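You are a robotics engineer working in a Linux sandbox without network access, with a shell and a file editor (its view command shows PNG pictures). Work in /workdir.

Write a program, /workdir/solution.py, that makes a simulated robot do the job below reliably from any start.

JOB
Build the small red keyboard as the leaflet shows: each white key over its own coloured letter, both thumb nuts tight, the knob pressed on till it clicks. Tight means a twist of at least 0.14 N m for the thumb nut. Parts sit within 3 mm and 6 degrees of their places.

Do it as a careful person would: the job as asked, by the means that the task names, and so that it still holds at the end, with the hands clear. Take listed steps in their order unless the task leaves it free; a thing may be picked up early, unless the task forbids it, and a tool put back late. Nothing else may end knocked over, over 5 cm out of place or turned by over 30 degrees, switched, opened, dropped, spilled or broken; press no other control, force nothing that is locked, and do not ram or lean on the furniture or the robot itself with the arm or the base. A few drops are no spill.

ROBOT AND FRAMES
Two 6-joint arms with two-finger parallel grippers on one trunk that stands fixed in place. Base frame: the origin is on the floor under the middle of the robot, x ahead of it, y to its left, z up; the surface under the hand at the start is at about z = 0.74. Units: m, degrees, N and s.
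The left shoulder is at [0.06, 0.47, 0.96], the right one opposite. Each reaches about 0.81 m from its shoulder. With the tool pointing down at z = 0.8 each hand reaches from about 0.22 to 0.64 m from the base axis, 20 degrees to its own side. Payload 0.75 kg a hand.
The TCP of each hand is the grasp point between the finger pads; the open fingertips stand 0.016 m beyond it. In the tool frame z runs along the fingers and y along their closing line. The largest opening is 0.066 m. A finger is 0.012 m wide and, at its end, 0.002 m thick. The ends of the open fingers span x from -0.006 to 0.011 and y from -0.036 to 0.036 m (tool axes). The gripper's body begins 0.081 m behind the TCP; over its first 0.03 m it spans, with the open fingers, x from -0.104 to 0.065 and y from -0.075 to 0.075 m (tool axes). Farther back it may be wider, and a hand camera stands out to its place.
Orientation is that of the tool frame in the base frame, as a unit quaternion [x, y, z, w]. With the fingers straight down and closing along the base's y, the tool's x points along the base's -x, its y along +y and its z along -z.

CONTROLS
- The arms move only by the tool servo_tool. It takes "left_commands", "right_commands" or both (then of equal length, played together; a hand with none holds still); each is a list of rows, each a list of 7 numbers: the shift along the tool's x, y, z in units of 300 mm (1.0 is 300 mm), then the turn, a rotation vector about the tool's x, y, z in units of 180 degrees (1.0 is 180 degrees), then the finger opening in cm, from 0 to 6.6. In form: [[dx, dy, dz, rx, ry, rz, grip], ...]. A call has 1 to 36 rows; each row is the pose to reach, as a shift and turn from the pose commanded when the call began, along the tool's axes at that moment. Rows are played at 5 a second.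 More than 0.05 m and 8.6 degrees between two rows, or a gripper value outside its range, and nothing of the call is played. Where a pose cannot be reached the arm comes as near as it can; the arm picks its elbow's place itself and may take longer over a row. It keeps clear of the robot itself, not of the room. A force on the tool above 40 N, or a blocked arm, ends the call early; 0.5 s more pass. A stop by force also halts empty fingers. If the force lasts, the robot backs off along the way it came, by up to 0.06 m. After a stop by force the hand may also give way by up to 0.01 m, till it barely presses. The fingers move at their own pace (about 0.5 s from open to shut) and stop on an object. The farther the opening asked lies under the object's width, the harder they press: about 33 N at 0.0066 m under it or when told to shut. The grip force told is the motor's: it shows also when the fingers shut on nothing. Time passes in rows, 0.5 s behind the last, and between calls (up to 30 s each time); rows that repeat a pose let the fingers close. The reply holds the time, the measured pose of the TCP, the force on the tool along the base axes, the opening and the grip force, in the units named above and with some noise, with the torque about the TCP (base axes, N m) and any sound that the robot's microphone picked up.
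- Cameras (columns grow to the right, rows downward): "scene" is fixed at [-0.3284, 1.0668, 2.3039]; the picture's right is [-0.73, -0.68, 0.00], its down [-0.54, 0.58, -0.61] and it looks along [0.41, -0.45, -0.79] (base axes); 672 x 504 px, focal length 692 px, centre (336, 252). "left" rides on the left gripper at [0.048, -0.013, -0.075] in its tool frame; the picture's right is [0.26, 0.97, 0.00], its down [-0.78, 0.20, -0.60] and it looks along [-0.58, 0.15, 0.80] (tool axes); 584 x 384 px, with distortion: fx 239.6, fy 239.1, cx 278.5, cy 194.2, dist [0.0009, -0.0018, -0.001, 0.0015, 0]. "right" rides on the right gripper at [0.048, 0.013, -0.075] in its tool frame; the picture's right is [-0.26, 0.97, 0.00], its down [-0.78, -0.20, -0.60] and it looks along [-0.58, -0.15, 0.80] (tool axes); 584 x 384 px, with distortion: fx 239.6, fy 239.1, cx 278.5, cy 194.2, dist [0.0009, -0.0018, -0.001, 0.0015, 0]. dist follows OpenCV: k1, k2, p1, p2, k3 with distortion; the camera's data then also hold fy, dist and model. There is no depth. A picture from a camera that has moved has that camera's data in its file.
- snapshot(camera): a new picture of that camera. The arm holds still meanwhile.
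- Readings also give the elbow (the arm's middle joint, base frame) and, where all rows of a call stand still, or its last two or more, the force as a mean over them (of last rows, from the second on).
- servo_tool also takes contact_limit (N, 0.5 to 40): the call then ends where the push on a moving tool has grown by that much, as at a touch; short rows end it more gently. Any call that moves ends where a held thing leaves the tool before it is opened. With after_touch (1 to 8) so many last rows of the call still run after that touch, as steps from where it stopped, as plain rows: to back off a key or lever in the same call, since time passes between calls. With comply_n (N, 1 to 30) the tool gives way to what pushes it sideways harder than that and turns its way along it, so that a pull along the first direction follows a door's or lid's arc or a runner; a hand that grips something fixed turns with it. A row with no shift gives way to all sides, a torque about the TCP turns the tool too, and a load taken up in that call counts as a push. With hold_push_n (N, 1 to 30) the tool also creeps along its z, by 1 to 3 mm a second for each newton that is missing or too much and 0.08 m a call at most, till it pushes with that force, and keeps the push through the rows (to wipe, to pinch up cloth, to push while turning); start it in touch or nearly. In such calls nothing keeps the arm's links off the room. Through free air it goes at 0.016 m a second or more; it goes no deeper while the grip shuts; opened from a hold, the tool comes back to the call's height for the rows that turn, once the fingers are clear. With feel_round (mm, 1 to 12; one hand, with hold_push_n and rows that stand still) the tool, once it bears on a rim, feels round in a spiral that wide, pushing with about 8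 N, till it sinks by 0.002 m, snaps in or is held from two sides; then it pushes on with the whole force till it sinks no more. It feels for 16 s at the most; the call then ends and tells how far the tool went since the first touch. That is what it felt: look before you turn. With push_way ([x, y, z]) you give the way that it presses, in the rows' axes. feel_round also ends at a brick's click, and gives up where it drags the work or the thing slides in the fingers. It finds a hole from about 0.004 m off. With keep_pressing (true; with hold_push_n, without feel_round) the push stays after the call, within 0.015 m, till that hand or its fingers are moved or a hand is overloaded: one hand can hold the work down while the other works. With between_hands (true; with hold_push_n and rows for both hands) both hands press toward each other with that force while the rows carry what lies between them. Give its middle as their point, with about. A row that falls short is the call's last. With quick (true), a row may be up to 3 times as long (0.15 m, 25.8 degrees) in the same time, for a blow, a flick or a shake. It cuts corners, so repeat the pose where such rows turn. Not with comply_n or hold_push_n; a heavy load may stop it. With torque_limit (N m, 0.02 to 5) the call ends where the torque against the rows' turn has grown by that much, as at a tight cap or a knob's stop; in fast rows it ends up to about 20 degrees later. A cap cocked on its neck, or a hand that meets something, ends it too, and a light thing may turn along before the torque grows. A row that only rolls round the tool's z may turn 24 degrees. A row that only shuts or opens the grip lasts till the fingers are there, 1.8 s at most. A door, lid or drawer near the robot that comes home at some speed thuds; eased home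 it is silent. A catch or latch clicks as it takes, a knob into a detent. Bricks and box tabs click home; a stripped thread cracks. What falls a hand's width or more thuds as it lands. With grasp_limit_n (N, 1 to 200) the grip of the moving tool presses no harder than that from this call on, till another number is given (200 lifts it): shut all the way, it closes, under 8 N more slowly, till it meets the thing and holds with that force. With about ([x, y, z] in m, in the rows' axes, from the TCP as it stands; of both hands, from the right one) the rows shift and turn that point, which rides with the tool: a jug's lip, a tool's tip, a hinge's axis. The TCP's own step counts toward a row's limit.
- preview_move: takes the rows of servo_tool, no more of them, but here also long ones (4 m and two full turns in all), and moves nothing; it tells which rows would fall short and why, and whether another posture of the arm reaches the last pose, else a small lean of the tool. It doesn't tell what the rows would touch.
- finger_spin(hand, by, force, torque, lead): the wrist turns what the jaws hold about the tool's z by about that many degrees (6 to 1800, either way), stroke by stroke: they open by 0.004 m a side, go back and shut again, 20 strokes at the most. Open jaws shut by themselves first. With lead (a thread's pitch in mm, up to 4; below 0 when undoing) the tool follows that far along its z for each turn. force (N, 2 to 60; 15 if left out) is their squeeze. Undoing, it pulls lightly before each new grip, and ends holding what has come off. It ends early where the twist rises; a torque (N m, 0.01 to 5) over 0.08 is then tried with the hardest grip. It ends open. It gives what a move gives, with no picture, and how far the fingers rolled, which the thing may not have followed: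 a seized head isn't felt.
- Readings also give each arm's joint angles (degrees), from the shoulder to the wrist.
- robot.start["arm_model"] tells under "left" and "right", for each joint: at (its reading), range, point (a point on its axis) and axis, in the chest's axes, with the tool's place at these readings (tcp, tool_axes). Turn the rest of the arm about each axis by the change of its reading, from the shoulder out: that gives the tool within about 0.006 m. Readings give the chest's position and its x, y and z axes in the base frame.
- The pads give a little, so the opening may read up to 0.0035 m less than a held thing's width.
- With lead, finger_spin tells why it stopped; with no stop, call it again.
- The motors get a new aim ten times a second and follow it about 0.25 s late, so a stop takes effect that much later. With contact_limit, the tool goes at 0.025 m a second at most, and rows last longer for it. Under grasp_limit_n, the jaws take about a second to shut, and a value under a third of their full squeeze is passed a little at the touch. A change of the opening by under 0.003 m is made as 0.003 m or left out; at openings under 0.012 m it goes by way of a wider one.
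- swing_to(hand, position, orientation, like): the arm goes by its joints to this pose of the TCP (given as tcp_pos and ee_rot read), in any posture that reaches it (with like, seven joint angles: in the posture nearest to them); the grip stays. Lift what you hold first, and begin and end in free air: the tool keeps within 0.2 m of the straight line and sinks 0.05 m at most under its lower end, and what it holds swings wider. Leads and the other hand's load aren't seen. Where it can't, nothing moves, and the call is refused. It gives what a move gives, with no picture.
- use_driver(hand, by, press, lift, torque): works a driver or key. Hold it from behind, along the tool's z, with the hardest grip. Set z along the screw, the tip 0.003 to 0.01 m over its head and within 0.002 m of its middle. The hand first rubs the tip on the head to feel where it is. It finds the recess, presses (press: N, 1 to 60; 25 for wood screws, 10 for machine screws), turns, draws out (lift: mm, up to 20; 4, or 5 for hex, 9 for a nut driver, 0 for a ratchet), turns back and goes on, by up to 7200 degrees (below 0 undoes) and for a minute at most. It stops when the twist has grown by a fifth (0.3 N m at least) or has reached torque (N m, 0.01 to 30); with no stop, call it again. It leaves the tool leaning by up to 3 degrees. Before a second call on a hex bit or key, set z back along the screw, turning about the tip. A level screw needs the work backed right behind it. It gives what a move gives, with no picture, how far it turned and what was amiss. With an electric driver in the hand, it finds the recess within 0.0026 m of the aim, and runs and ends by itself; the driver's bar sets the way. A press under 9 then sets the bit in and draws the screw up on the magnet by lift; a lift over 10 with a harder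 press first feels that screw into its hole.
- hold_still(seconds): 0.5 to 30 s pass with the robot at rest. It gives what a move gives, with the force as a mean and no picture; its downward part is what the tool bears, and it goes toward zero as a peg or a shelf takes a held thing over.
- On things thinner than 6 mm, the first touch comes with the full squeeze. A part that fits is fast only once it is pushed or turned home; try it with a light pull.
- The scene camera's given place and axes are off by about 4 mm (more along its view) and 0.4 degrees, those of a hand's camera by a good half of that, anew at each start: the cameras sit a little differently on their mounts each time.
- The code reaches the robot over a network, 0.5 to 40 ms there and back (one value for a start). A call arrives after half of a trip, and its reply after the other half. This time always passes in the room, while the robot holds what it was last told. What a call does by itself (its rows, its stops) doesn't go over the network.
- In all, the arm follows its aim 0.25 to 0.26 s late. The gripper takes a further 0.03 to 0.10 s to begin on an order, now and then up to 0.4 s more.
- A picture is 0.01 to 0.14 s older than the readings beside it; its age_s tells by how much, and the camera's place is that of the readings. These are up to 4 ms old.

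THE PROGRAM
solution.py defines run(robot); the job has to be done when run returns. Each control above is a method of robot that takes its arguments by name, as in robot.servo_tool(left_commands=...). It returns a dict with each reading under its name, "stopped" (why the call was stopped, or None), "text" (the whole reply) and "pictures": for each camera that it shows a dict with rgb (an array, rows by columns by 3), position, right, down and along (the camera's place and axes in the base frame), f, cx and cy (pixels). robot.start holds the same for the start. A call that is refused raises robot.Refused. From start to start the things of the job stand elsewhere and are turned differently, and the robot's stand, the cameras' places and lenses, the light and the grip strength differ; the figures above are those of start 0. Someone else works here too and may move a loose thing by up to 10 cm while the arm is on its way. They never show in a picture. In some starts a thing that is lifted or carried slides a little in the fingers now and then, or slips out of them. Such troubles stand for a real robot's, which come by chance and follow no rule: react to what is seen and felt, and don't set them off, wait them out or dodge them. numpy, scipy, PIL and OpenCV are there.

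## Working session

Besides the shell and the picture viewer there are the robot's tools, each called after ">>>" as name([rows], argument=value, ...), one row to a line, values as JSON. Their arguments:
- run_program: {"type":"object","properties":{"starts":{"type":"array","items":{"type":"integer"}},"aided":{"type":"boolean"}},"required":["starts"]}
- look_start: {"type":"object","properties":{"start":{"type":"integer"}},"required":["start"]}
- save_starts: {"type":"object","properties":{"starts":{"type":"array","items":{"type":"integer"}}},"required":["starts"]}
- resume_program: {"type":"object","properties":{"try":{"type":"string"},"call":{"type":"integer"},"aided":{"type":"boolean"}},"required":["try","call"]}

Start 0 reads:
time_s: 0.0
left_tcp_pos: [0.3577, 0.2649, 1.0474]
left_ee_rot: [0.001, 1.0, 0.005, -0.009]
left_ft_force: [-0.6, -0.4, 0.6]
left_wrist_torque: [0.02, -0.02, -0.04]
left_finger_gap: 0.0659
left_grip_force: 0.1
left_joint angles: [34.5, 1.2, 0.0, 91.0, 0.1, 89.0, 34.4]
left_elbow: [0.1139, 0.4332, 1.2588]
right_tcp_pos: [0.3417, -0.0849, 0.9881]
right_ee_rot: [-0.003, 1.0, -0.009, -0.007]
right_ft_force: [0.4, -0.4, -0.4]
right_wrist_torque: [-0.05, -0.04, 0.02]
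right_finger_gap: 0.0659
right_grip_force: 0.1
right_joint angles: [53.8, 25.3, 0.0, 68.1, 0.1, 87.9, 53.4]
right_elbow: [0.168, -0.3229, 1.2062]
chest position: [-0.0, -0.0001, 0.9597]
chest axes: [[1.0, 0.0, 0.0], [0.0, 1.0, 0.0], [0.0, 0.0, 1.0]]
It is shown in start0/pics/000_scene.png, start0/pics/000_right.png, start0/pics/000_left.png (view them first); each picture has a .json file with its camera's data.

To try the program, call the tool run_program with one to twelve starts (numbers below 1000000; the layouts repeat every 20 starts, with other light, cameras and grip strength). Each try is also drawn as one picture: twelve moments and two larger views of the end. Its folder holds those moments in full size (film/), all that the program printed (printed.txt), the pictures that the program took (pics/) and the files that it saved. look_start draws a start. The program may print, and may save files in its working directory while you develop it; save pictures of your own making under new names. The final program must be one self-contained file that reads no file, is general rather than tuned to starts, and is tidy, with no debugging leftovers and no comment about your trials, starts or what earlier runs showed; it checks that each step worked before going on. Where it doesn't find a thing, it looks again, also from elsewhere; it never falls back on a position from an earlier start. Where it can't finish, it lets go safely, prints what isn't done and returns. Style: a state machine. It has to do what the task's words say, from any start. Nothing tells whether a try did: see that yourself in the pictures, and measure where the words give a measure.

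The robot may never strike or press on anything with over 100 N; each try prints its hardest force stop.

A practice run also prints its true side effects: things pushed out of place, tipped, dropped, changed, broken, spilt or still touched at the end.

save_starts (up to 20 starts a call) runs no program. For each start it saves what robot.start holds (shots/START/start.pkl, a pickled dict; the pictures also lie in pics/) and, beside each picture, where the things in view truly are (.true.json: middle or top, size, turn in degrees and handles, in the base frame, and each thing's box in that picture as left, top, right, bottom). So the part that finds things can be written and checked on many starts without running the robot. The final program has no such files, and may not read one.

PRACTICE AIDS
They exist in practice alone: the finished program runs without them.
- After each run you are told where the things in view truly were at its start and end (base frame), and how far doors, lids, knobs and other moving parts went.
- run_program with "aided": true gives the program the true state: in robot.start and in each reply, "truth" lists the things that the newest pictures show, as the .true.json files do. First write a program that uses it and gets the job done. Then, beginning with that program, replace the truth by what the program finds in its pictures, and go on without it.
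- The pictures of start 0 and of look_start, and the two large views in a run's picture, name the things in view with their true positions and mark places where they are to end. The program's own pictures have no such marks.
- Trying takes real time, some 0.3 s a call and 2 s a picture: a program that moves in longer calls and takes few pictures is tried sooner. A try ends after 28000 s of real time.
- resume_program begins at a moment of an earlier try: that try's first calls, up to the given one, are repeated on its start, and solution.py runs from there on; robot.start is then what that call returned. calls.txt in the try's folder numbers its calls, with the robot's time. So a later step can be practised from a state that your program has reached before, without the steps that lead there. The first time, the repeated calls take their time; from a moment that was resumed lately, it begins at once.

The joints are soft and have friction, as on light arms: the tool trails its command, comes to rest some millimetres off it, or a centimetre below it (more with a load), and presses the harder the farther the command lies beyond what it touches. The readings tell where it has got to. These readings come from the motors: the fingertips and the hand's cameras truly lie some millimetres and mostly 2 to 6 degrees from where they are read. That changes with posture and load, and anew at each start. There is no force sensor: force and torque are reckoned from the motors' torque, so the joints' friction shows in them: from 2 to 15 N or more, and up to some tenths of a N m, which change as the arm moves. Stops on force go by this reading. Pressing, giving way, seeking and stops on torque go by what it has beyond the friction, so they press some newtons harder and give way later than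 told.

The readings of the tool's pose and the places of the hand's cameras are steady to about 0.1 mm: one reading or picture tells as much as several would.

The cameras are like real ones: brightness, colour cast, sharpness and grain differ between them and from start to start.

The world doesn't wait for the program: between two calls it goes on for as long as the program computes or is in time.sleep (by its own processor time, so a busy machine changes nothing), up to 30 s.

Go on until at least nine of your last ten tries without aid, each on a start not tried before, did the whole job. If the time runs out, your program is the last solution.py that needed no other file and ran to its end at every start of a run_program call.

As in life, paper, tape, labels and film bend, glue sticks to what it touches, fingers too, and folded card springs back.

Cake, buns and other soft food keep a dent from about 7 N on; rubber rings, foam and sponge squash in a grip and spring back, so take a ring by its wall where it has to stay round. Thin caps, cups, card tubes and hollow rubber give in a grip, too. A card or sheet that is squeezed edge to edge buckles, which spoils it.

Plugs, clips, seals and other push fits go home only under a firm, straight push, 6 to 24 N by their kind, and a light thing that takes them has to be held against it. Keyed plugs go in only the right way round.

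```bash
cd /workdir; ls -laR . | head -50; cat start0/pics/*.json; python3 -c "import cv2, scipy, numpy; print(cv2.__version__, scipy.__version__, numpy.__version__)"; nproc; free -g
```

```text
.:
total 16
drwxr-xr-x  4 agent agent 4096 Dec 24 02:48 .
drwxr-xr-x 22 root  root  4096 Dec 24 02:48 ..
drwxr-xr-x  2 agent agent 4096 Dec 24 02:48 pics
drwxr-xr-x  3 agent agent 4096 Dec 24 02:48 start0

./pics:
total 8
drwxr-xr-x 2 agent agent 4096 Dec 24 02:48 .
drwxr-xr-x 4 agent agent 4096 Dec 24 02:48 ..

./start0:
total 12
drwxr-xr-x 3 agent agent 4096 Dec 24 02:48 .
drwxr-xr-x 4 agent agent 4096 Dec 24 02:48 ..
drwxr-xr-x 2 agent agent 4096 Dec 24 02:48 pics

./start0/pics:
total 1192
drwxr-xr-x 2 agent agent   4096 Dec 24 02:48 .
drwxr-xr-x 3 agent agent   4096 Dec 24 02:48 ..
-rw-r--r-- 1 agent agent    274 Jan  1  1970 000_left.json
-rw-r--r-- 1 agent agent 366814 Jan  1  1970 000_left.png
-rw-r--r-- 1 agent agent    279 Jan  1  1970 000_right.json
-rw-r--r-- 1 agent agent 329495 Jan  1  1970 000_right.png
-rw-r--r-- 1 agent agent    199 Jan  1  1970 000_scene.json
-rw-r--r-- 1 agent agent 496143 Jan  1  1970 000_scene.png
{"position": [0.3116, 0.252, 1.1229], "right": [-0.2523, 0.9675, 0.0158], "down": [0.7876, 0.1958, 0.5843], "along": [0.5622, 0.1599, -0.8114], "f": 239.6, "cx": 278.5, "cy": 194.2, "fy": 239.1, "dist": [0.0009, -0.0018, -0.001, 0.0015, 0], "model": "radial", "age_s": 0.07}{"position": [0.2952, -0.0714, 1.0635], "right": [0.2517, 0.9676, -0.0207], "down": [0.7857, -0.1918, 0.5882], "along": [0.5651, -0.1643, -0.8085], "f": 239.6, "cx": 278.5, "cy": 194.2, "fy": 239.1, "dist": [0.0009, -0.0018, -0.001, 0.0015, 0], "model": "radial", "age_s": 0.069}{"position": [-0.3284, 1.0668, 2.3039], "right": [-0.7336, -0.6796, 0.0], "down": [-0.5396, 0.5825, -0.6078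], "along": [0.4131, -0.4459, -0.7941], "f": 692.4, "cx": 336.0, "cy": 252.0, "age_s": 0.07}4.12.0 1.16.1 2.3.5
2
               total        used        free      shared  buff/cache   available
Mem:               3           0           3           0           0           3
Swap:              0           0           0
```

View /workdir/start0/pics/000_scene.png

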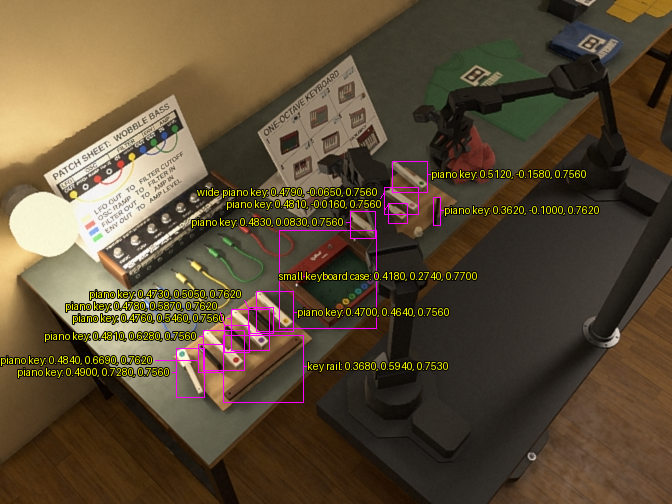

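View /workdir/start0/pics/000_right.png

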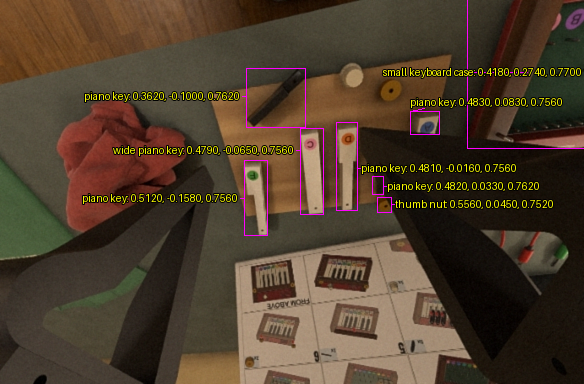

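View /workdir/start0/pics/000_left.png

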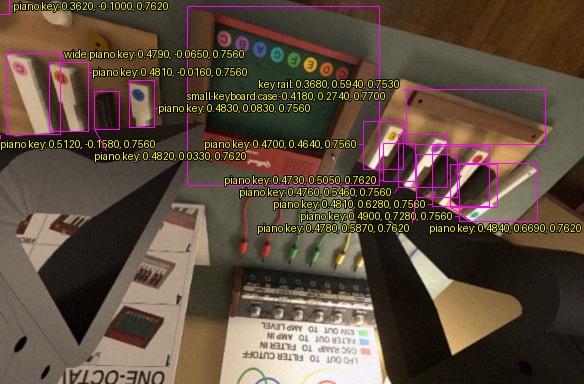

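>>> save_starts(starts=[0,1,2,3,4,5,6,7,8,9,10,11,12,13,14,15,16,17,18,19])

```text
shots/0: start.pkl, pics/000_scene.true.json, pics/000_right.true.json, pics/000_left.true.json
shots/1: start.pkl, pics/000_scene.true.json, pics/000_right.true.json, pics/000_left.true.json
shots/2: start.pkl, pics/000_scene.true.json, pics/000_right.true.json, pics/000_left.true.json
shots/3: start.pkl, pics/000_scene.true.json, pics/000_right.true.json, pics/000_left.true.json
shots/4: start.pkl, pics/000_scene.true.json, pics/000_right.true.json, pics/000_left.true.json
shots/5: start.pkl, pics/000_scene.true.json, pics/000_right.true.json, pics/000_left.true.json
shots/6: start.pkl, pics/000_scene.true.json, pics/000_right.true.json, pics/000_left.true.json
shots/7: start.pkl, pics/000_scene.true.json, pics/000_right.true.json, pics/000_left.true.json
shots/8: start.pkl, pics/000_scene.true.json, pics/000_right.true.json, pics/000_left.true.json
shots/9: start.pkl, pics/000_scene.true.json, pics/000_right.true.json, pics/000_left.true.json
shots/10: start.pkl, pics/000_scene.true.json, pics/000_right.true.json, pics/000_left.true.json
shots/11: start.pkl, pics/000_scene.true.json, pics/000_right.true.json, pics/000_left.true.json
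shots/12: start.pkl, pics/000_scene.true.json, pics/000_right.true.json, pics/000_left.true.json
shots/13: start.pkl, pics/000_scene.true.json, pics/000_right.true.json, pics/000_left.true.json
shots/14: start.pkl, pics/000_scene.true.json, pics/000_right.true.json, pics/000_left.true.json
shots/15: start.pkl, pics/000_scene.true.json, pics/000_right.true.json, pics/000_left.true.json
shots/16: start.pkl, pics/000_scene.true.json, pics/000_right.true.json, pics/000_left.true.json
shots/17: start.pkl, pics/000_scene.true.json, pics/000_right.true.json, pics/000_left.true.json
shots/18: start.pkl, pics/000_scene.true.json, pics/000_right.true.json, pics/000_left.true.json
shots/19: start.pkl, pics/000_scene.true.json, pics/000_right.true.json, pics/000_left.true.json
```

```bash
cd /workdir; ls -R shots/0; for c in scene right left; do cat shots/0/pics/000_$c.true.json; echo; done; python3 -c "
import pickle
d=pickle.load(open('shots/0/start.pkl','rb'))
for k,v in d.items():
    if k=='pictures':
        for c,p in v.items(): print(c,{a:(b if a!='rgb' else b.shape) for a,b in p.items()})
    else: print(k,repr(v))
"
```

```text
shots/0:
pics
start.pkl

shots/0/pics:
000_left.json
000_left.png
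000_left.true.json
000_right.json
000_right.png
000_right.true.json
000_scene.json
000_scene.png
000_scene.true.json
{"time_s": 0.0, "things": [{"name": "small keyboard case", "centre": [0.418, 0.274, 0.77], "size": [0.24, 0.195, 0.06], "yaw": -93.0, "tilt": 0, "foot_top_z": [0.74, 0.799], "box": [279, 230, 376, 328]}, {"name": "piano key", "centre": [0.481, 0.628, 0.756], "size": [0.022, 0.135, 0.02], "yaw": -94.0, "tilt": 0, "foot_top_z": [0.746, 0.766], "box": [203, 330, 244, 370]}, {"name": "piano key", "centre": [0.481, -0.016, 0.756], "size": [0.022, 0.135, 0.02], "yaw": -92.0, "tilt": 0, "foot_top_z": [0.746, 0.766], "box": [388, 203, 407, 223]}, {"name": "piano key", "centre": [0.47, 0.464, 0.756], "size": [0.022, 0.135, 0.02], "yaw": -94.0, "tilt": 0, "foot_top_z": [0.746, 0.766], "box": [256, 291, 293, 331]}, {"name": "piano key", "centre": [0.512, -0.158, 0.756], "size": [0.022, 0.135, 0.02], "yaw": -98.0, "tilt": 0, "foot_top_z": [0.746, 0.766], "box": [392, 161, 427, 192]}, {"name": "piano key", "centre": [0.49, 0.728, 0.756], "size": [0.022, 0.135, 0.02], "yaw": 72.0, "tilt": 0, "foot_top_z": [0.746, 0.766], "box": [176, 348, 204, 397]}, {"name": "piano key", "centre": [0.483, 0.083, 0.756], "size": [0.022, 0.135, 0.02], "yaw": -92.0, "tilt": 0, "foot_top_z": [0.746, 0.766], "box": [350, 211, 375, 238]}, {"name": "piano key", "centre": [0.476, 0.546, 0.756], "size": [0.022, 0.135, 0.02], "yaw": -94.0, "tilt": 0, "foot_top_z": [0.746, 0.766], "box": [231, 309, 269, 350]}, {"name": "wide piano key", "centre": [0.479, -0.065, 0.756], "size": [0.022, 0.135, 0.02], "yaw": -92.0, "tilt": 0, "foot_top_z": [0.746, 0.766], "box": [384, 187, 418, 214]}, {"name": "piano key", "centre": [0.484, 0.669, 0.762], "size": [0.012, 0.085, 0.032], "yaw": -94.0, "tilt": 0, "foot_top_z":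 [0.746, 0.777], "box": [198, 344, 223, 372]}, {"name": "piano key", "centre": [0.478, 0.587, 0.762], "size": [0.012, 0.085, 0.032], "yaw": -94.0, "tilt": 0, "foot_top_z": [0.746, 0.777], "box": [224, 325, 249, 352]}, {"name": "piano key", "centre": [0.473, 0.505, 0.762], "size": [0.012, 0.085, 0.032], "yaw": -94.0, "tilt": 0, "foot_top_z": [0.746, 0.777], "box": [248, 307, 273, 333]}, {"name": "piano key", "centre": [0.482, 0.033, 0.762], "size": [0.012, 0.085, 0.032], "yaw": -92.0, "tilt": 0, "foot_top_z": [0.746, 0.777]}, {"name": "piano key", "centre": [0.362, -0.1, 0.762], "size": [0.012, 0.085, 0.032], "yaw": 31.0, "tilt": 0, "foot_top_z": [0.746, 0.777], "box": [433, 197, 440, 225]}, {"name": "key rail", "centre": [0.368, 0.594, 0.753], "size": [0.238, 0.022, 0.014], "yaw": -94.0, "tilt": 0, "foot_top_z": [0.746, 0.76], "box": [223, 335, 303, 402]}, {"name": "thumb nut", "centre": [0.556, 0.045, 0.752], "size": [0.022, 0.022, 0.013], "yaw": -141.0, "tilt": 0, "foot_top_z": [0.746, 0.759]}]}
{"time_s": 0.0, "things": [{"name": "small keyboard case", "centre": [0.418, 0.274, 0.77], "size": [0.24, 0.195, 0.06], "yaw": -93.0, "tilt": 0, "foot_top_z": [0.74, 0.799], "box": [467, -9, 587, 148]}, {"name": "piano key", "centre": [0.481, 0.628, 0.756], "size": [0.022, 0.135, 0.02], "yaw": -94.0, "tilt": 0, "foot_top_z": [0.746, 0.766]}, {"name": "piano key", "centre": [0.481, -0.016, 0.756], "size": [0.022, 0.135, 0.02], "yaw": -92.0, "tilt": 0, "foot_top_z": [0.746, 0.766], "box": [336, 122, 357, 210]}, {"name": "piano key", "centre": [0.47, 0.464, 0.756], "size": [0.022, 0.135, 0.02], "yaw": -94.0, "tilt": 0, "foot_top_z": [0.746, 0.766]}, {"name": "piano key", "centre": [0.512, -0.158, 0.756], "size": [0.022, 0.135, 0.02], "yaw": -98.0, "tilt": 0, "foot_top_z": [0.746,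 0.766], "box": [244, 160, 267, 235]}, {"name": "piano key", "centre": [0.49, 0.728, 0.756], "size": [0.022, 0.135, 0.02], "yaw": 72.0, "tilt": 0, "foot_top_z": [0.746, 0.766]}, {"name": "piano key", "centre": [0.483, 0.083, 0.756], "size": [0.022, 0.135, 0.02], "yaw": -92.0, "tilt": 0, "foot_top_z": [0.746, 0.766], "box": [410, 111, 439, 134]}, {"name": "piano key", "centre": [0.476, 0.546, 0.756], "size": [0.022, 0.135, 0.02], "yaw": -94.0, "tilt": 0, "foot_top_z": [0.746, 0.766]}, {"name": "wide piano key", "centre": [0.479, -0.065, 0.756], "size": [0.022, 0.135, 0.02], "yaw": -92.0, "tilt": 0, "foot_top_z": [0.746, 0.766], "box": [300, 128, 323, 214]}, {"name": "piano key", "centre": [0.484, 0.669, 0.762], "size": [0.012, 0.085, 0.032], "yaw": -94.0, "tilt": 0, "foot_top_z": [0.746, 0.777]}, {"name": "piano key", "centre": [0.478, 0.587, 0.762], "size": [0.012, 0.085, 0.032], "yaw": -94.0, "tilt": 0, "foot_top_z": [0.746, 0.777]}, {"name": "piano key", "centre": [0.473, 0.505, 0.762], "size": [0.012, 0.085, 0.032], "yaw": -94.0, "tilt": 0, "foot_top_z": [0.746, 0.777]}, {"name": "piano key", "centre": [0.482, 0.033, 0.762], "size": [0.012, 0.085, 0.032], "yaw": -92.0, "tilt": 0, "foot_top_z": [0.746, 0.777], "box": [372, 176, 383, 194]}, {"name": "piano key", "centre": [0.362, -0.1, 0.762], "size": [0.012, 0.085, 0.032], "yaw": 31.0, "tilt": 0, "foot_top_z": [0.746, 0.777], "box": [246, 68, 305, 127]}, {"name": "key rail", "centre": [0.368, 0.594, 0.753], "size": [0.238, 0.022, 0.014], "yaw": -94.0, "tilt": 0, "foot_top_z": [0.746, 0.76]}, {"name": "thumb nut", "centre": [0.556, 0.045, 0.752], "size": [0.022, 0.022, 0.013], "yaw": -141.0, "tilt": 0, "foot_top_z": [0.746, 0.759], "box": [377, 197, 391, 212]}]}
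{"time_s": 0.0, "things": [{"name": "small keyboard case", "centre": [0.418, 0.274, 0.77], "size": [0.24, 0.195, 0.06], "yaw": -93.0, "tilt": 0, "foot_top_z": [0.74, 0.799], "box": [187, 6, 379, 185]}, {"name": "piano key", "centre": [0.481, 0.628, 0.756], "size": [0.022, 0.135, 0.02], "yaw": -94.0, "tilt": 0, "foot_top_z": [0.746, 0.766], "box": [432, 146, 489, 206]}, {"name": "piano key", "centre": [0.481, -0.016, 0.756], "size": [0.022, 0.135, 0.02], "yaw": -92.0, "tilt": 0, "foot_top_z": [0.746, 0.766], "box": [49, 62, 88, 131]}, {"name": "piano key", "centre": [0.47, 0.464, 0.756], "size": [0.022, 0.135, 0.02], "yaw": -94.0, "tilt": 0, "foot_top_z": [0.746, 0.766], "box": [363, 121, 403, 169]}, {"name": "piano key", "centre": [0.512, -0.158, 0.756], "size": [0.022, 0.135, 0.02], "yaw": -98.0, "tilt": 0, "foot_top_z": [0.746, 0.766], "box": [-26, 71, -1, 131]}, {"name": "piano key", "centre": [0.49, 0.728, 0.756], "size": [0.022, 0.135, 0.02], "yaw": 72.0, "tilt": 0, "foot_top_z": [0.746, 0.766], "box": [459, 163, 537, 221]}, {"name": "piano key", "centre": [0.483, 0.083, 0.756], "size": [0.022, 0.135, 0.02], "yaw": -92.0, "tilt": 0, "foot_top_z": [0.746, 0.766], "box": [129, 80, 154, 127]}, {"name": "piano key", "centre": [0.476, 0.546, 0.756], "size": [0.022, 0.135, 0.02], "yaw": -94.0, "tilt": 0, "foot_top_z": [0.746, 0.766], "box": [398, 134, 447, 187]}, {"name": "wide piano key", "centre": [0.479, -0.065, 0.756], "size": [0.022, 0.135, 0.02], "yaw": -92.0, "tilt": 0, "foot_top_z": [0.746, 0.766], "box": [6, 53, 60, 134]}, {"name": "piano key", "centre": [0.484, 0.669, 0.762], "size": [0.012, 0.085, 0.032], "yaw": -94.0, "tilt": 0, "foot_top_z": [0.746, 0.777], "box": [450, 164, 497, 207]}, {"name": "piano key", "centre": [0.478, 0.587, 0.762], "size": [0.012, 0.085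, 0.032], "yaw": -94.0, "tilt": 0, "foot_top_z": [0.746, 0.777], "box": [416, 154, 457, 197]}, {"name": "piano key", "centre": [0.473, 0.505, 0.762], "size": [0.012, 0.085, 0.032], "yaw": -94.0, "tilt": 0, "foot_top_z": [0.746, 0.777], "box": [383, 143, 415, 181]}, {"name": "piano key", "centre": [0.482, 0.033, 0.762], "size": [0.012, 0.085, 0.032], "yaw": -92.0, "tilt": 0, "foot_top_z": [0.746, 0.777], "box": [94, 91, 119, 129]}, {"name": "piano key", "centre": [0.362, -0.1, 0.762], "size": [0.012, 0.085, 0.032], "yaw": 31.0, "tilt": 0, "foot_top_z": [0.746, 0.777], "box": [-25, -7, 9, 14]}, {"name": "key rail", "centre": [0.368, 0.594, 0.753], "size": [0.238, 0.022, 0.014], "yaw": -94.0, "tilt": 0, "foot_top_z": [0.746, 0.76], "box": [406, 89, 545, 144]}, {"name": "thumb nut", "centre": [0.556, 0.045, 0.752], "size": [0.022, 0.022, 0.013], "yaw": -141.0, "tilt": 0, "foot_top_z": [0.746, 0.759]}]}
stopped None
text 'time_s: 0.0\nleft_tcp_pos: [0.3577, 0.2649, 1.0474]\nleft_ee_rot: [0.001, 1.0, 0.005, -0.009]\nleft_ft_force: [-0.6, -0.4, 0.6]\nleft_wrist_torque: [0.02, -0.02, -0.04]\nleft_finger_gap: 0.0659\nleft_grip_force: 0.1\nleft_joint angles: [34.5, 1.2, 0.0, 91.0, 0.1, 89.0, 34.4]\nleft_elbow: [0.1139, 0.4332, 1.2588]\nright_tcp_pos: [0.3417, -0.0849, 0.9881]\nright_ee_rot: [-0.003, 1.0, -0.009, -0.007]\nright_ft_force: [0.4, -0.4, -0.4]\nright_wrist_torque: [-0.05, -0.04, 0.02]\nright_finger_gap: 0.0659\nright_grip_force: 0.1\nright_joint angles: [53.8, 25.3, 0.0, 68.1, 0.1, 87.9, 53.4]\nright_elbow: [0.168, -0.3229, 1.2062]\nchest position: [-0.0, -0.0001, 0.9597]\nchest axes: [[1.0, 0.0, 0.0], [0.0, 1.0, 0.0], [0.0, 0.0, 1.0]]'
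time_s 0.0
left_tcp_pos [0.3577, 0.2649, 1.0474]
left_ee_rot [0.001, 1.0, 0.005, -0.009]
left_ft_force [-0.6, -0.4, 0.6]
left_wrist_torque [0.02, -0.02, -0.04]
left_finger_gap 0.0659
left_grip_force 0.1
left_joint angles [34.5, 1.2, 0.0, 91.0, 0.1, 89.0, 34.4]
left_elbow [0.1139, 0.4332, 1.2588]
right_tcp_pos [0.3417, -0.0849, 0.9881]
right_ee_rot [-0.003, 1.0, -0.009, -0.007]
right_ft_force [0.4, -0.4, -0.4]
right_wrist_torque [-0.05, -0.04, 0.02]
right_finger_gap 0.0659
right_grip_force 0.1
right_joint angles [53.8, 25.3, 0.0, 68.1, 0.1, 87.9, 53.4]
right_elbow [0.168, -0.3229, 1.2062]
chest position [-0.0, -0.0001, 0.9597]
chest axes [[1.0, 0.0, 0.0], [0.0, 1.0, 0.0], [0.0, 0.0, 1.0]]
scene {'position': array([-0.3284,  1.0668,  2.3039]), 'right': array([-0.7336, -0.6796,  0.    ]), 'down': array([-0.5396,  0.5825, -0.6078]), 'along': array([ 0.4131, -0.4459, -0.7941]), 'f': 692.4, 'cx': 336.0, 'cy': 252.0, 'age_s': 0.07, 'rgb': (504, 672, 3)}
right {'position': array([ 0.2952, -0.0714,  1.0635]), 'right': array([ 0.2517,  0.9676, -0.0207]), 'down': array([ 0.7857, -0.1918,  0.5882]), 'along': array([ 0.5651, -0.1643, -0.8085]), 'f': 239.6, 'cx': 278.5, 'cy': 194.2, 'fy': 239.1, 'dist': array([ 0.0009, -0.0018, -0.001 ,  0.0015,  0.    ]), 'model': 'radial', 'age_s': 0.069, 'rgb': (384, 584, 3)}
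left {'position': array([0.3116, 0.252 , 1.1229]), 'right': array([-0.2523,  0.9675,  0.0158]), 'down': array([0.7876, 0.1958, 0.5843]), 'along': array([ 0.5622,  0.1599, -0.8114]), 'f': 239.6, 'cx': 278.5, 'cy': 194.2, 'fy': 239.1, 'dist': array([ 0.0009, -0.0018, -0.001 ,  0.0015,  0.    ]), 'model': 'radial', 'age_s': 0.07, 'rgb': (384, 584, 3)}
arm_model {'left': {'at': [34.54, 1.24, 0.0, 90.97, 0.06, 89.02, 34.37], 'range': [[-175.0, 175.0], [-104.0, 70.0], [0.0, 0.0], [2.0, 178.0], [-175.0, 175.0], [-105.0, 126.0], [-175.0, 175.0]], 'point': [[0.06, 0.47, -0.048], [0.06, 0.47, 0.0], [0.06, 0.47, 0.0], [0.1144, 0.4326, 0.2986], [0.279, 0.3192, 0.2909], [0.3613, 0.2626, 0.2871], [0.3594, 0.2638, 0.1824]], 'axis': [[0.0, 0.0, -1.0], [0.567, 0.8237, 0.0], [0.0, 0.0, 0.0], [0.567, 0.8237, 0.0], [-0.8231, 0.5666, 0.0385], [0.567, 0.8237, -0.0011], [0.0183, -0.0113, 0.9998]], 'slides': [False, False, False, False, False, False, False], 'tcp': [0.3577, 0.2648, 0.0874], 'tool_axes': [[-0.9998, 0.0021, 0.0175], [0.0023, 0.9999, 0.0112], [-0.0175, 0.0113, -0.9998]]}, 'right': {'at': [53.81, 25.32, 0.0, 68.09, 0.08, 87.91, 53.43], 'range': [[-175.0, 175.0], [-104.0, 70.0], [0.0, 0.0], [2.0, 178.0], [-175.0, 175.0], [-105.0, 126.0], [-175.0, 175.0]], 'point': [[0.06, -0.47, -0.0481], [0.06, -0.47, 0.0], [0.06, -0.47, 0.0], [0.1675, -0.323, 0.2457], [0.2854, -0.1619, 0.2339], [0.3443, -0.0813, 0.2279], [0.3428, -0.0832, 0.1232]], 'axis': [[0.0, 0.0, 1.0], [-0.8071, 0.5904, 0.0], [0.0, 0.0, 0.0], [-0.8071, 0.5904, 0.0], [0.5894, 0.8057, -0.0594], [-0.8071, 0.5905, 0.0013], [-0.0146, -0.0177, -0.9997]], 'slides': [False, False, False, False, False, False, False], 'tcp': [0.3415, -0.0848, 0.0282], 'tool_axes': [[-0.9999, -0.0057, 0.0139], [-0.006, 0.9998, -0.0176], [-0.0138, -0.0177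, -0.9997]]}}
```

```bash
cd /workdir; mkdir -p v; cat > up.py <<'E'
import sys,cv2
def up(src,dst,s=3,box=None,rot=False):
    im=cv2.imread(src)
    if box: im=im[box[1]:box[3],box[0]:box[2]]
    im=cv2.resize(im,None,fx=s,fy=s,interpolation=cv2.INTER_CUBIC)
    if rot: im=im[::-1,::-1]
    cv2.imwrite(dst,im)
if __name__=='__main__':
    a=sys.argv
    up(a[1],a[2],float(a[3]),[int(x) for x in a[4].split(',')] if len(a)>4 and a[4]!='-' else None, len(a)>5)
E
python3 up.py shots/0/pics/000_scene.png v/a.png 3 150,40,520,420
python3 up.py shots/0/pics/000_right.png v/b.png 2.5 - r
python3 up.py shots/0/pics/000_left.png v/c.png 2.5 - r
python3 - <<'E'
import json,glob
for s in range(20):
    seen={}
    for c in ['scene','left','right']:
        for t in json.load(open(f'shots/{s}/pics/000_{c}.true.json'))['things']:
            seen[(t['name'],tuple(t['centre']))]=t
    print('---',s)
    print(' '.join(f"[{t['name'].replace('piano key','k').replace('small keyboard ','')}{'B' if t['size'][0]==0.012 else ''} {t['centre'][0]:.3f},{t['centre'][1]:.3f},{t['yaw']:.0f}{' T%s'%t['tilt'] if t['tilt'] else ''}]" for t in sorted(seen.values(),key=lambda t:-t['centre'][1])))
    print({(t['name'],tuple(t['size']),tuple(t['foot_top_z'])) for t in seen.values()} if s<4 else '')
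E
```

```text
--- 0
[k 0.490,0.728,72] [kB 0.484,0.669,-94] [k 0.481,0.628,-94] [key rail 0.368,0.594,-94] [kB 0.478,0.587,-94] [k 0.476,0.546,-94] [kB 0.473,0.505,-94] [k 0.470,0.464,-94] [case 0.418,0.274,-93] [k 0.483,0.083,-92] [thumb nut 0.556,0.045,-141] [kB 0.482,0.033,-92] [k 0.481,-0.016,-92] [wide k 0.479,-0.065,-92] [kB 0.362,-0.100,31] [k 0.512,-0.158,-98]
{('thumb nut', (0.022, 0.022, 0.013), (0.746, 0.759)), ('key rail', (0.238, 0.022, 0.014), (0.746, 0.76)), ('wide piano key', (0.022, 0.135, 0.02), (0.746, 0.766)), ('piano key', (0.022, 0.135, 0.02), (0.746, 0.766)), ('piano key', (0.012, 0.085, 0.032), (0.746, 0.777)), ('small keyboard case', (0.24, 0.195, 0.06), (0.74, 0.799))}
--- 1
[k 0.425,0.721,-93] [kB 0.423,0.680,-93] [k 0.420,0.639,-93] [key rail 0.307,0.604,-93] [kB 0.418,0.598,-93] [k 0.415,0.557,-93] [kB 0.413,0.516,-93] [k 0.440,0.478,-90] [case 0.373,0.279,-96] [k 0.397,0.082,-70] [kB 0.437,0.030,112] [thumb nut 0.304,0.023,110] [k 0.431,-0.011,-70] [wide k 0.448,-0.057,-70] [kB 0.508,-0.067,-69] [k 0.443,-0.173,126]
{('thumb nut', (0.022, 0.022, 0.013), (0.746, 0.759)), ('key rail', (0.238, 0.022, 0.014), (0.746, 0.76)), ('wide piano key', (0.022, 0.135, 0.02), (0.746, 0.766)), ('piano key', (0.022, 0.135, 0.02), (0.746, 0.766)), ('piano key', (0.012, 0.085, 0.032), (0.746, 0.777)), ('small keyboard case', (0.24, 0.195, 0.06), (0.74, 0.799))}
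--- 2
[k 0.497,0.651,-98] [kB 0.492,0.611,-98] [key rail 0.365,0.609,82] [k 0.486,0.570,-98] [kB 0.480,0.529,-98] [k 0.475,0.489,-98] [kB 0.469,0.448,-98] [k 0.463,0.408,-98] [case 0.439,0.226,-85] [k 0.489,0.053,-92] [thumb nut 0.370,0.015,120] [kB 0.487,0.004,-92] [k 0.485,-0.045,-92] [wide k 0.483,-0.094,-92] [kB 0.481,-0.143,-92] [k 0.483,-0.220,-129]
{('thumb nut', (0.022, 0.022, 0.013), (0.746, 0.759)), ('key rail', (0.238, 0.022, 0.014), (0.746, 0.76)), ('wide piano key', (0.022, 0.135, 0.02), (0.746, 0.766)), ('piano key', (0.022, 0.135, 0.02), (0.746, 0.766)), ('piano key', (0.012, 0.085, 0.032), (0.746, 0.777)), ('small keyboard case', (0.24, 0.195, 0.06), (0.74, 0.799))}
--- 3
[k 0.388,0.671,-84] [kB 0.392,0.630,-84] [k 0.397,0.589,-84] [kB 0.413,0.550,105] [key rail 0.291,0.536,-84] [k 0.406,0.508,-84] [kB 0.410,0.467,-84] [k 0.415,0.426,-84] [case 0.376,0.227,-91] [k 0.450,0.049,-90] [thumb nut 0.328,0.000,178] [kB 0.449,-0.001,-90] [k 0.449,-0.050,-90] [wide k 0.449,-0.099,-90] [kB 0.404,-0.160,92] [k 0.448,-0.197,-90]
{('thumb nut', (0.022, 0.022, 0.013), (0.746, 0.759)), ('key rail', (0.238, 0.022, 0.014), (0.746, 0.76)), ('wide piano key', (0.022, 0.135, 0.02), (0.746, 0.766)), ('piano key', (0.022, 0.135, 0.02), (0.746, 0.766)), ('piano key', (0.012, 0.085, 0.032), (0.746, 0.777)), ('small keyboard case', (0.24, 0.195, 0.06), (0.74, 0.799))}
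--- 4
[k 0.441,0.668,-86] [kB 0.444,0.627,-86] [k 0.447,0.586,-86] [kB 0.450,0.545,-86] [key rail 0.339,0.537,-86] [k 0.453,0.505,-86] [kB 0.456,0.464,-86] [k 0.459,0.423,-86] [case 0.445,0.234,-86] [k 0.484,0.042,-89] [thumb nut 0.377,-0.010,160] [kB 0.507,-0.013,-91] [k 0.486,-0.056,-89] [wide k 0.486,-0.106,-89] [kB 0.487,-0.155,-89] [k 0.487,-0.204,-89]

--- 5
[k 0.450,0.546,-87] [kB 0.453,0.505,-87] [k 0.455,0.464,-87] [kB 0.458,0.423,-87] [key rail 0.347,0.417,-87] [k 0.460,0.383,-87] [kB 0.463,0.342,-87] [k 0.465,0.301,-87] [case 0.456,0.133,-92] [k 0.467,-0.040,-95] [thumb nut 0.341,-0.070,-79] [kB 0.502,-0.083,-97] [k 0.459,-0.138,-95] [wide k 0.455,-0.187,-95] [kB 0.485,-0.239,-75] [k 0.369,-0.291,-104]

--- 6
[k 0.400,0.727,98 T13] [kB 0.405,0.654,-89] [k 0.406,0.613,-89] [kB 0.407,0.572,-89] [key rail 0.296,0.570,-89] [k 0.408,0.531,-89] [kB 0.409,0.490,-89] [k 0.410,0.449,-89] [case 0.393,0.271,-92] [k 0.427,0.103,-92] [kB 0.494,0.055,66] [thumb nut 0.319,0.054,-43] [k 0.423,0.005,-92] [wide k 0.421,-0.044,-92] [kB 0.419,-0.094,-92] [k 0.316,-0.162,153]

--- 7
[k 0.429,0.693,-96] [kB 0.424,0.652,-96] [k 0.420,0.611,-96] [key rail 0.305,0.583,-96] [kB 0.415,0.571,-96] [k 0.410,0.530,-96] [kB 0.406,0.489,-96] [k 0.401,0.448,-96] [case 0.406,0.275,-91] [k 0.419,0.091,-76] [thumb nut 0.303,0.073,26] [kB 0.431,0.043,-76] [k 0.443,-0.004,-76] [wide k 0.455,-0.052,-76] [kB 0.487,-0.099,106] [k 0.479,-0.148,-76]

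--- 8
[k 0.417,0.618,-84] [kB 0.421,0.577,-84] [k 0.425,0.536,-84] [key rail 0.302,0.532,98] [kB 0.429,0.496,-84] [k 0.434,0.455,-84] [kB 0.438,0.414,-84] [k 0.442,0.373,-84] [case 0.370,0.186,-94] [k 0.380,0.013,-94] [kB 0.444,-0.033,-89] [thumb nut 0.323,-0.037,-178] [k 0.444,-0.082,-89] [wide k 0.311,-0.179,10 T15] [kB 0.446,-0.181,-89] [k 0.473,-0.269,-71 T90]

--- 9
[k 0.484,0.762,-89] [kB 0.485,0.721,-89] [key rail 0.375,0.694,-91] [k 0.485,0.680,-89] [kB 0.486,0.639,-89] [k 0.486,0.598,-89] [kB 0.487,0.557,-89] [k 0.487,0.516,-89] [case 0.470,0.335,-88] [k 0.475,0.154,-92] [thumb nut 0.401,0.114,-36] [kB 0.473,0.105,-92] [k 0.471,0.056,-92] [wide k 0.513,0.007,91] [kB 0.467,-0.043,-92] [k 0.420,-0.113,-71 T10]

--- 10
[k 0.402,0.702,-82] [kB 0.407,0.661,-82] [k 0.413,0.621,-82] [kB 0.419,0.580,-82] [key rail 0.309,0.564,-82] [k 0.425,0.539,-82] [kB 0.430,0.499,-82] [k 0.436,0.458,-82] [case 0.413,0.280,-90] [k 0.481,0.094,88] [thumb nut 0.304,0.054,-98] [k 0.432,-0.007,-92] [wide k 0.430,-0.056,-92] [kB 0.317,-0.097,29] [kB 0.429,-0.105,-92] [k 0.490,-0.164,-98]

--- 11
[k 0.419,0.688,-95] [kB 0.415,0.647,-95] [k 0.412,0.606,-95] [key rail 0.298,0.574,-95] [kB 0.441,0.568,-93] [k 0.405,0.525,-95] [kB 0.402,0.484,-95] [k 0.399,0.443,-95] [case 0.419,0.270,-91] [k 0.428,0.108,-90] [kB 0.491,0.068,-96] [thumb nut 0.407,0.060,-9] [k 0.428,0.010,-90] [wide k 0.428,-0.040,-90] [kB 0.466,-0.101,-91] [k 0.354,-0.170,118 T7]

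--- 12
[k 0.421,0.736,43 T5] [key rail 0.318,0.727,91 T3] [kB 0.428,0.657,-90] [k 0.428,0.616,-90] [kB 0.479,0.568,96] [k 0.428,0.534,-90] [kB 0.428,0.493,-90] [k 0.428,0.452,-90] [case 0.410,0.290,-91] [k 0.459,0.111,105] [kB 0.493,0.052,104] [k 0.429,0.010,-89] [thumb nut 0.294,-0.026,92 T44] [wide k 0.429,-0.040,-89] [kB 0.482,-0.092,-101] [k 0.491,-0.160,-112]

--- 13
[k 0.492,0.661,-90] [kB 0.492,0.620,-90] [k 0.492,0.579,-90] [kB 0.492,0.538,-90] [key rail 0.381,0.538,-90] [k 0.492,0.497,-90] [kB 0.491,0.456,-90] [k 0.483,0.391,89] [case 0.463,0.230,-90] [k 0.472,0.056,-93] [kB 0.403,0.002,87] [thumb nut 0.352,-0.027,0] [k 0.467,-0.042,-93] [wide k 0.465,-0.091,-93] [kB 0.463,-0.140,-93] [k 0.513,-0.205,77]

--- 14
[k 0.444,0.728,-92] [kB 0.425,0.694,-89] [k 0.425,0.653,-89] [kB 0.426,0.612,-89] [key rail 0.315,0.611,-89] [k 0.426,0.571,-89] [kB 0.427,0.530,-89] [k 0.427,0.489,-89] [case 0.413,0.280,-90] [thumb nut 0.289,0.135,-74] [kB 0.402,0.042,-80] [k 0.287,0.027,1] [k 0.397,-0.010,109] [wide k 0.420,-0.055,-80] [kB 0.480,-0.096,-61] [k 0.438,-0.152,-80]

--- 15
[k 0.471,0.643,-87] [kB 0.452,0.600,93] [key rail 0.348,0.591,99] [k 0.475,0.561,-87] [kB 0.477,0.520,-87] [k 0.478,0.479,-87] [kB 0.480,0.439,-87] [k 0.482,0.398,-87] [case 0.450,0.228,-89] [k 0.481,0.054,-91] [kB 0.480,0.005,-91] [wide k 0.356,0.001,178] [thumb nut 0.420,-0.043,-88] [kB 0.477,-0.143,-91] [k 0.476,-0.192,-91] [k 0.361,-0.212,-10 T5]

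--- 16
[k 0.469,0.736,69 T11] [kB 0.477,0.664,-92] [key rail 0.352,0.643,-90] [k 0.476,0.623,-92] [kB 0.474,0.582,-92] [k 0.472,0.541,-92] [kB 0.471,0.500,-92] [k 0.469,0.459,-92] [case 0.430,0.284,-87] [thumb nut 0.369,0.120,-71] [k 0.467,0.112,-89] [kB 0.527,0.060,-101] [k 0.469,0.013,-89] [wide k 0.470,-0.036,-89] [kB 0.472,-0.085,-89] [k 0.455,-0.160,64 T8]

--- 17
[k 0.394,0.750,-94] [kB 0.392,0.709,-94] [k 0.389,0.668,-94] [key rail 0.276,0.634,-94] [kB 0.387,0.627,-94] [k 0.384,0.586,-94] [kB 0.382,0.545,-94] [k 0.379,0.504,-94] [case 0.357,0.331,-88] [k 0.375,0.128,-87] [kB 0.403,0.087,-83] [k 0.379,0.030,-87] [kB 0.286,0.011,12] [wide k 0.382,-0.019,-87] [thumb nut 0.292,-0.087,-94] [k 0.376,-0.109,-136]

--- 18
[k 0.475,0.627,-91] [kB 0.474,0.586,-91] [key rail 0.360,0.547,-87] [k 0.473,0.545,-91] [kB 0.472,0.504,-91] [k 0.472,0.463,-91] [kB 0.471,0.422,-91] [k 0.470,0.381,-91] [case 0.462,0.185,-94] [k 0.523,-0.005,-106] [kB 0.359,-0.059,-11] [k 0.476,-0.098,-97] [thumb nut 0.370,-0.136,-111] [wide k 0.470,-0.147,-97] [kB 0.465,-0.196,-97] [k 0.394,-0.254,-79]

--- 19
[k 0.413,0.737,38 T5] [kB 0.420,0.656,-90] [k 0.420,0.615,-90] [kB 0.420,0.574,-90] [key rail 0.309,0.574,-90] [k 0.420,0.533,-90] [kB 0.420,0.492,-90] [k 0.420,0.451,-90] [case 0.411,0.279,-92] [k 0.426,0.101,-96] [kB 0.421,0.052,-96] [thumb nut 0.307,0.022,-150] [k 0.416,0.003,-96] [wide k 0.448,-0.048,90] [kB 0.472,-0.158,-116] [k 0.337,-0.162,-100]
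```

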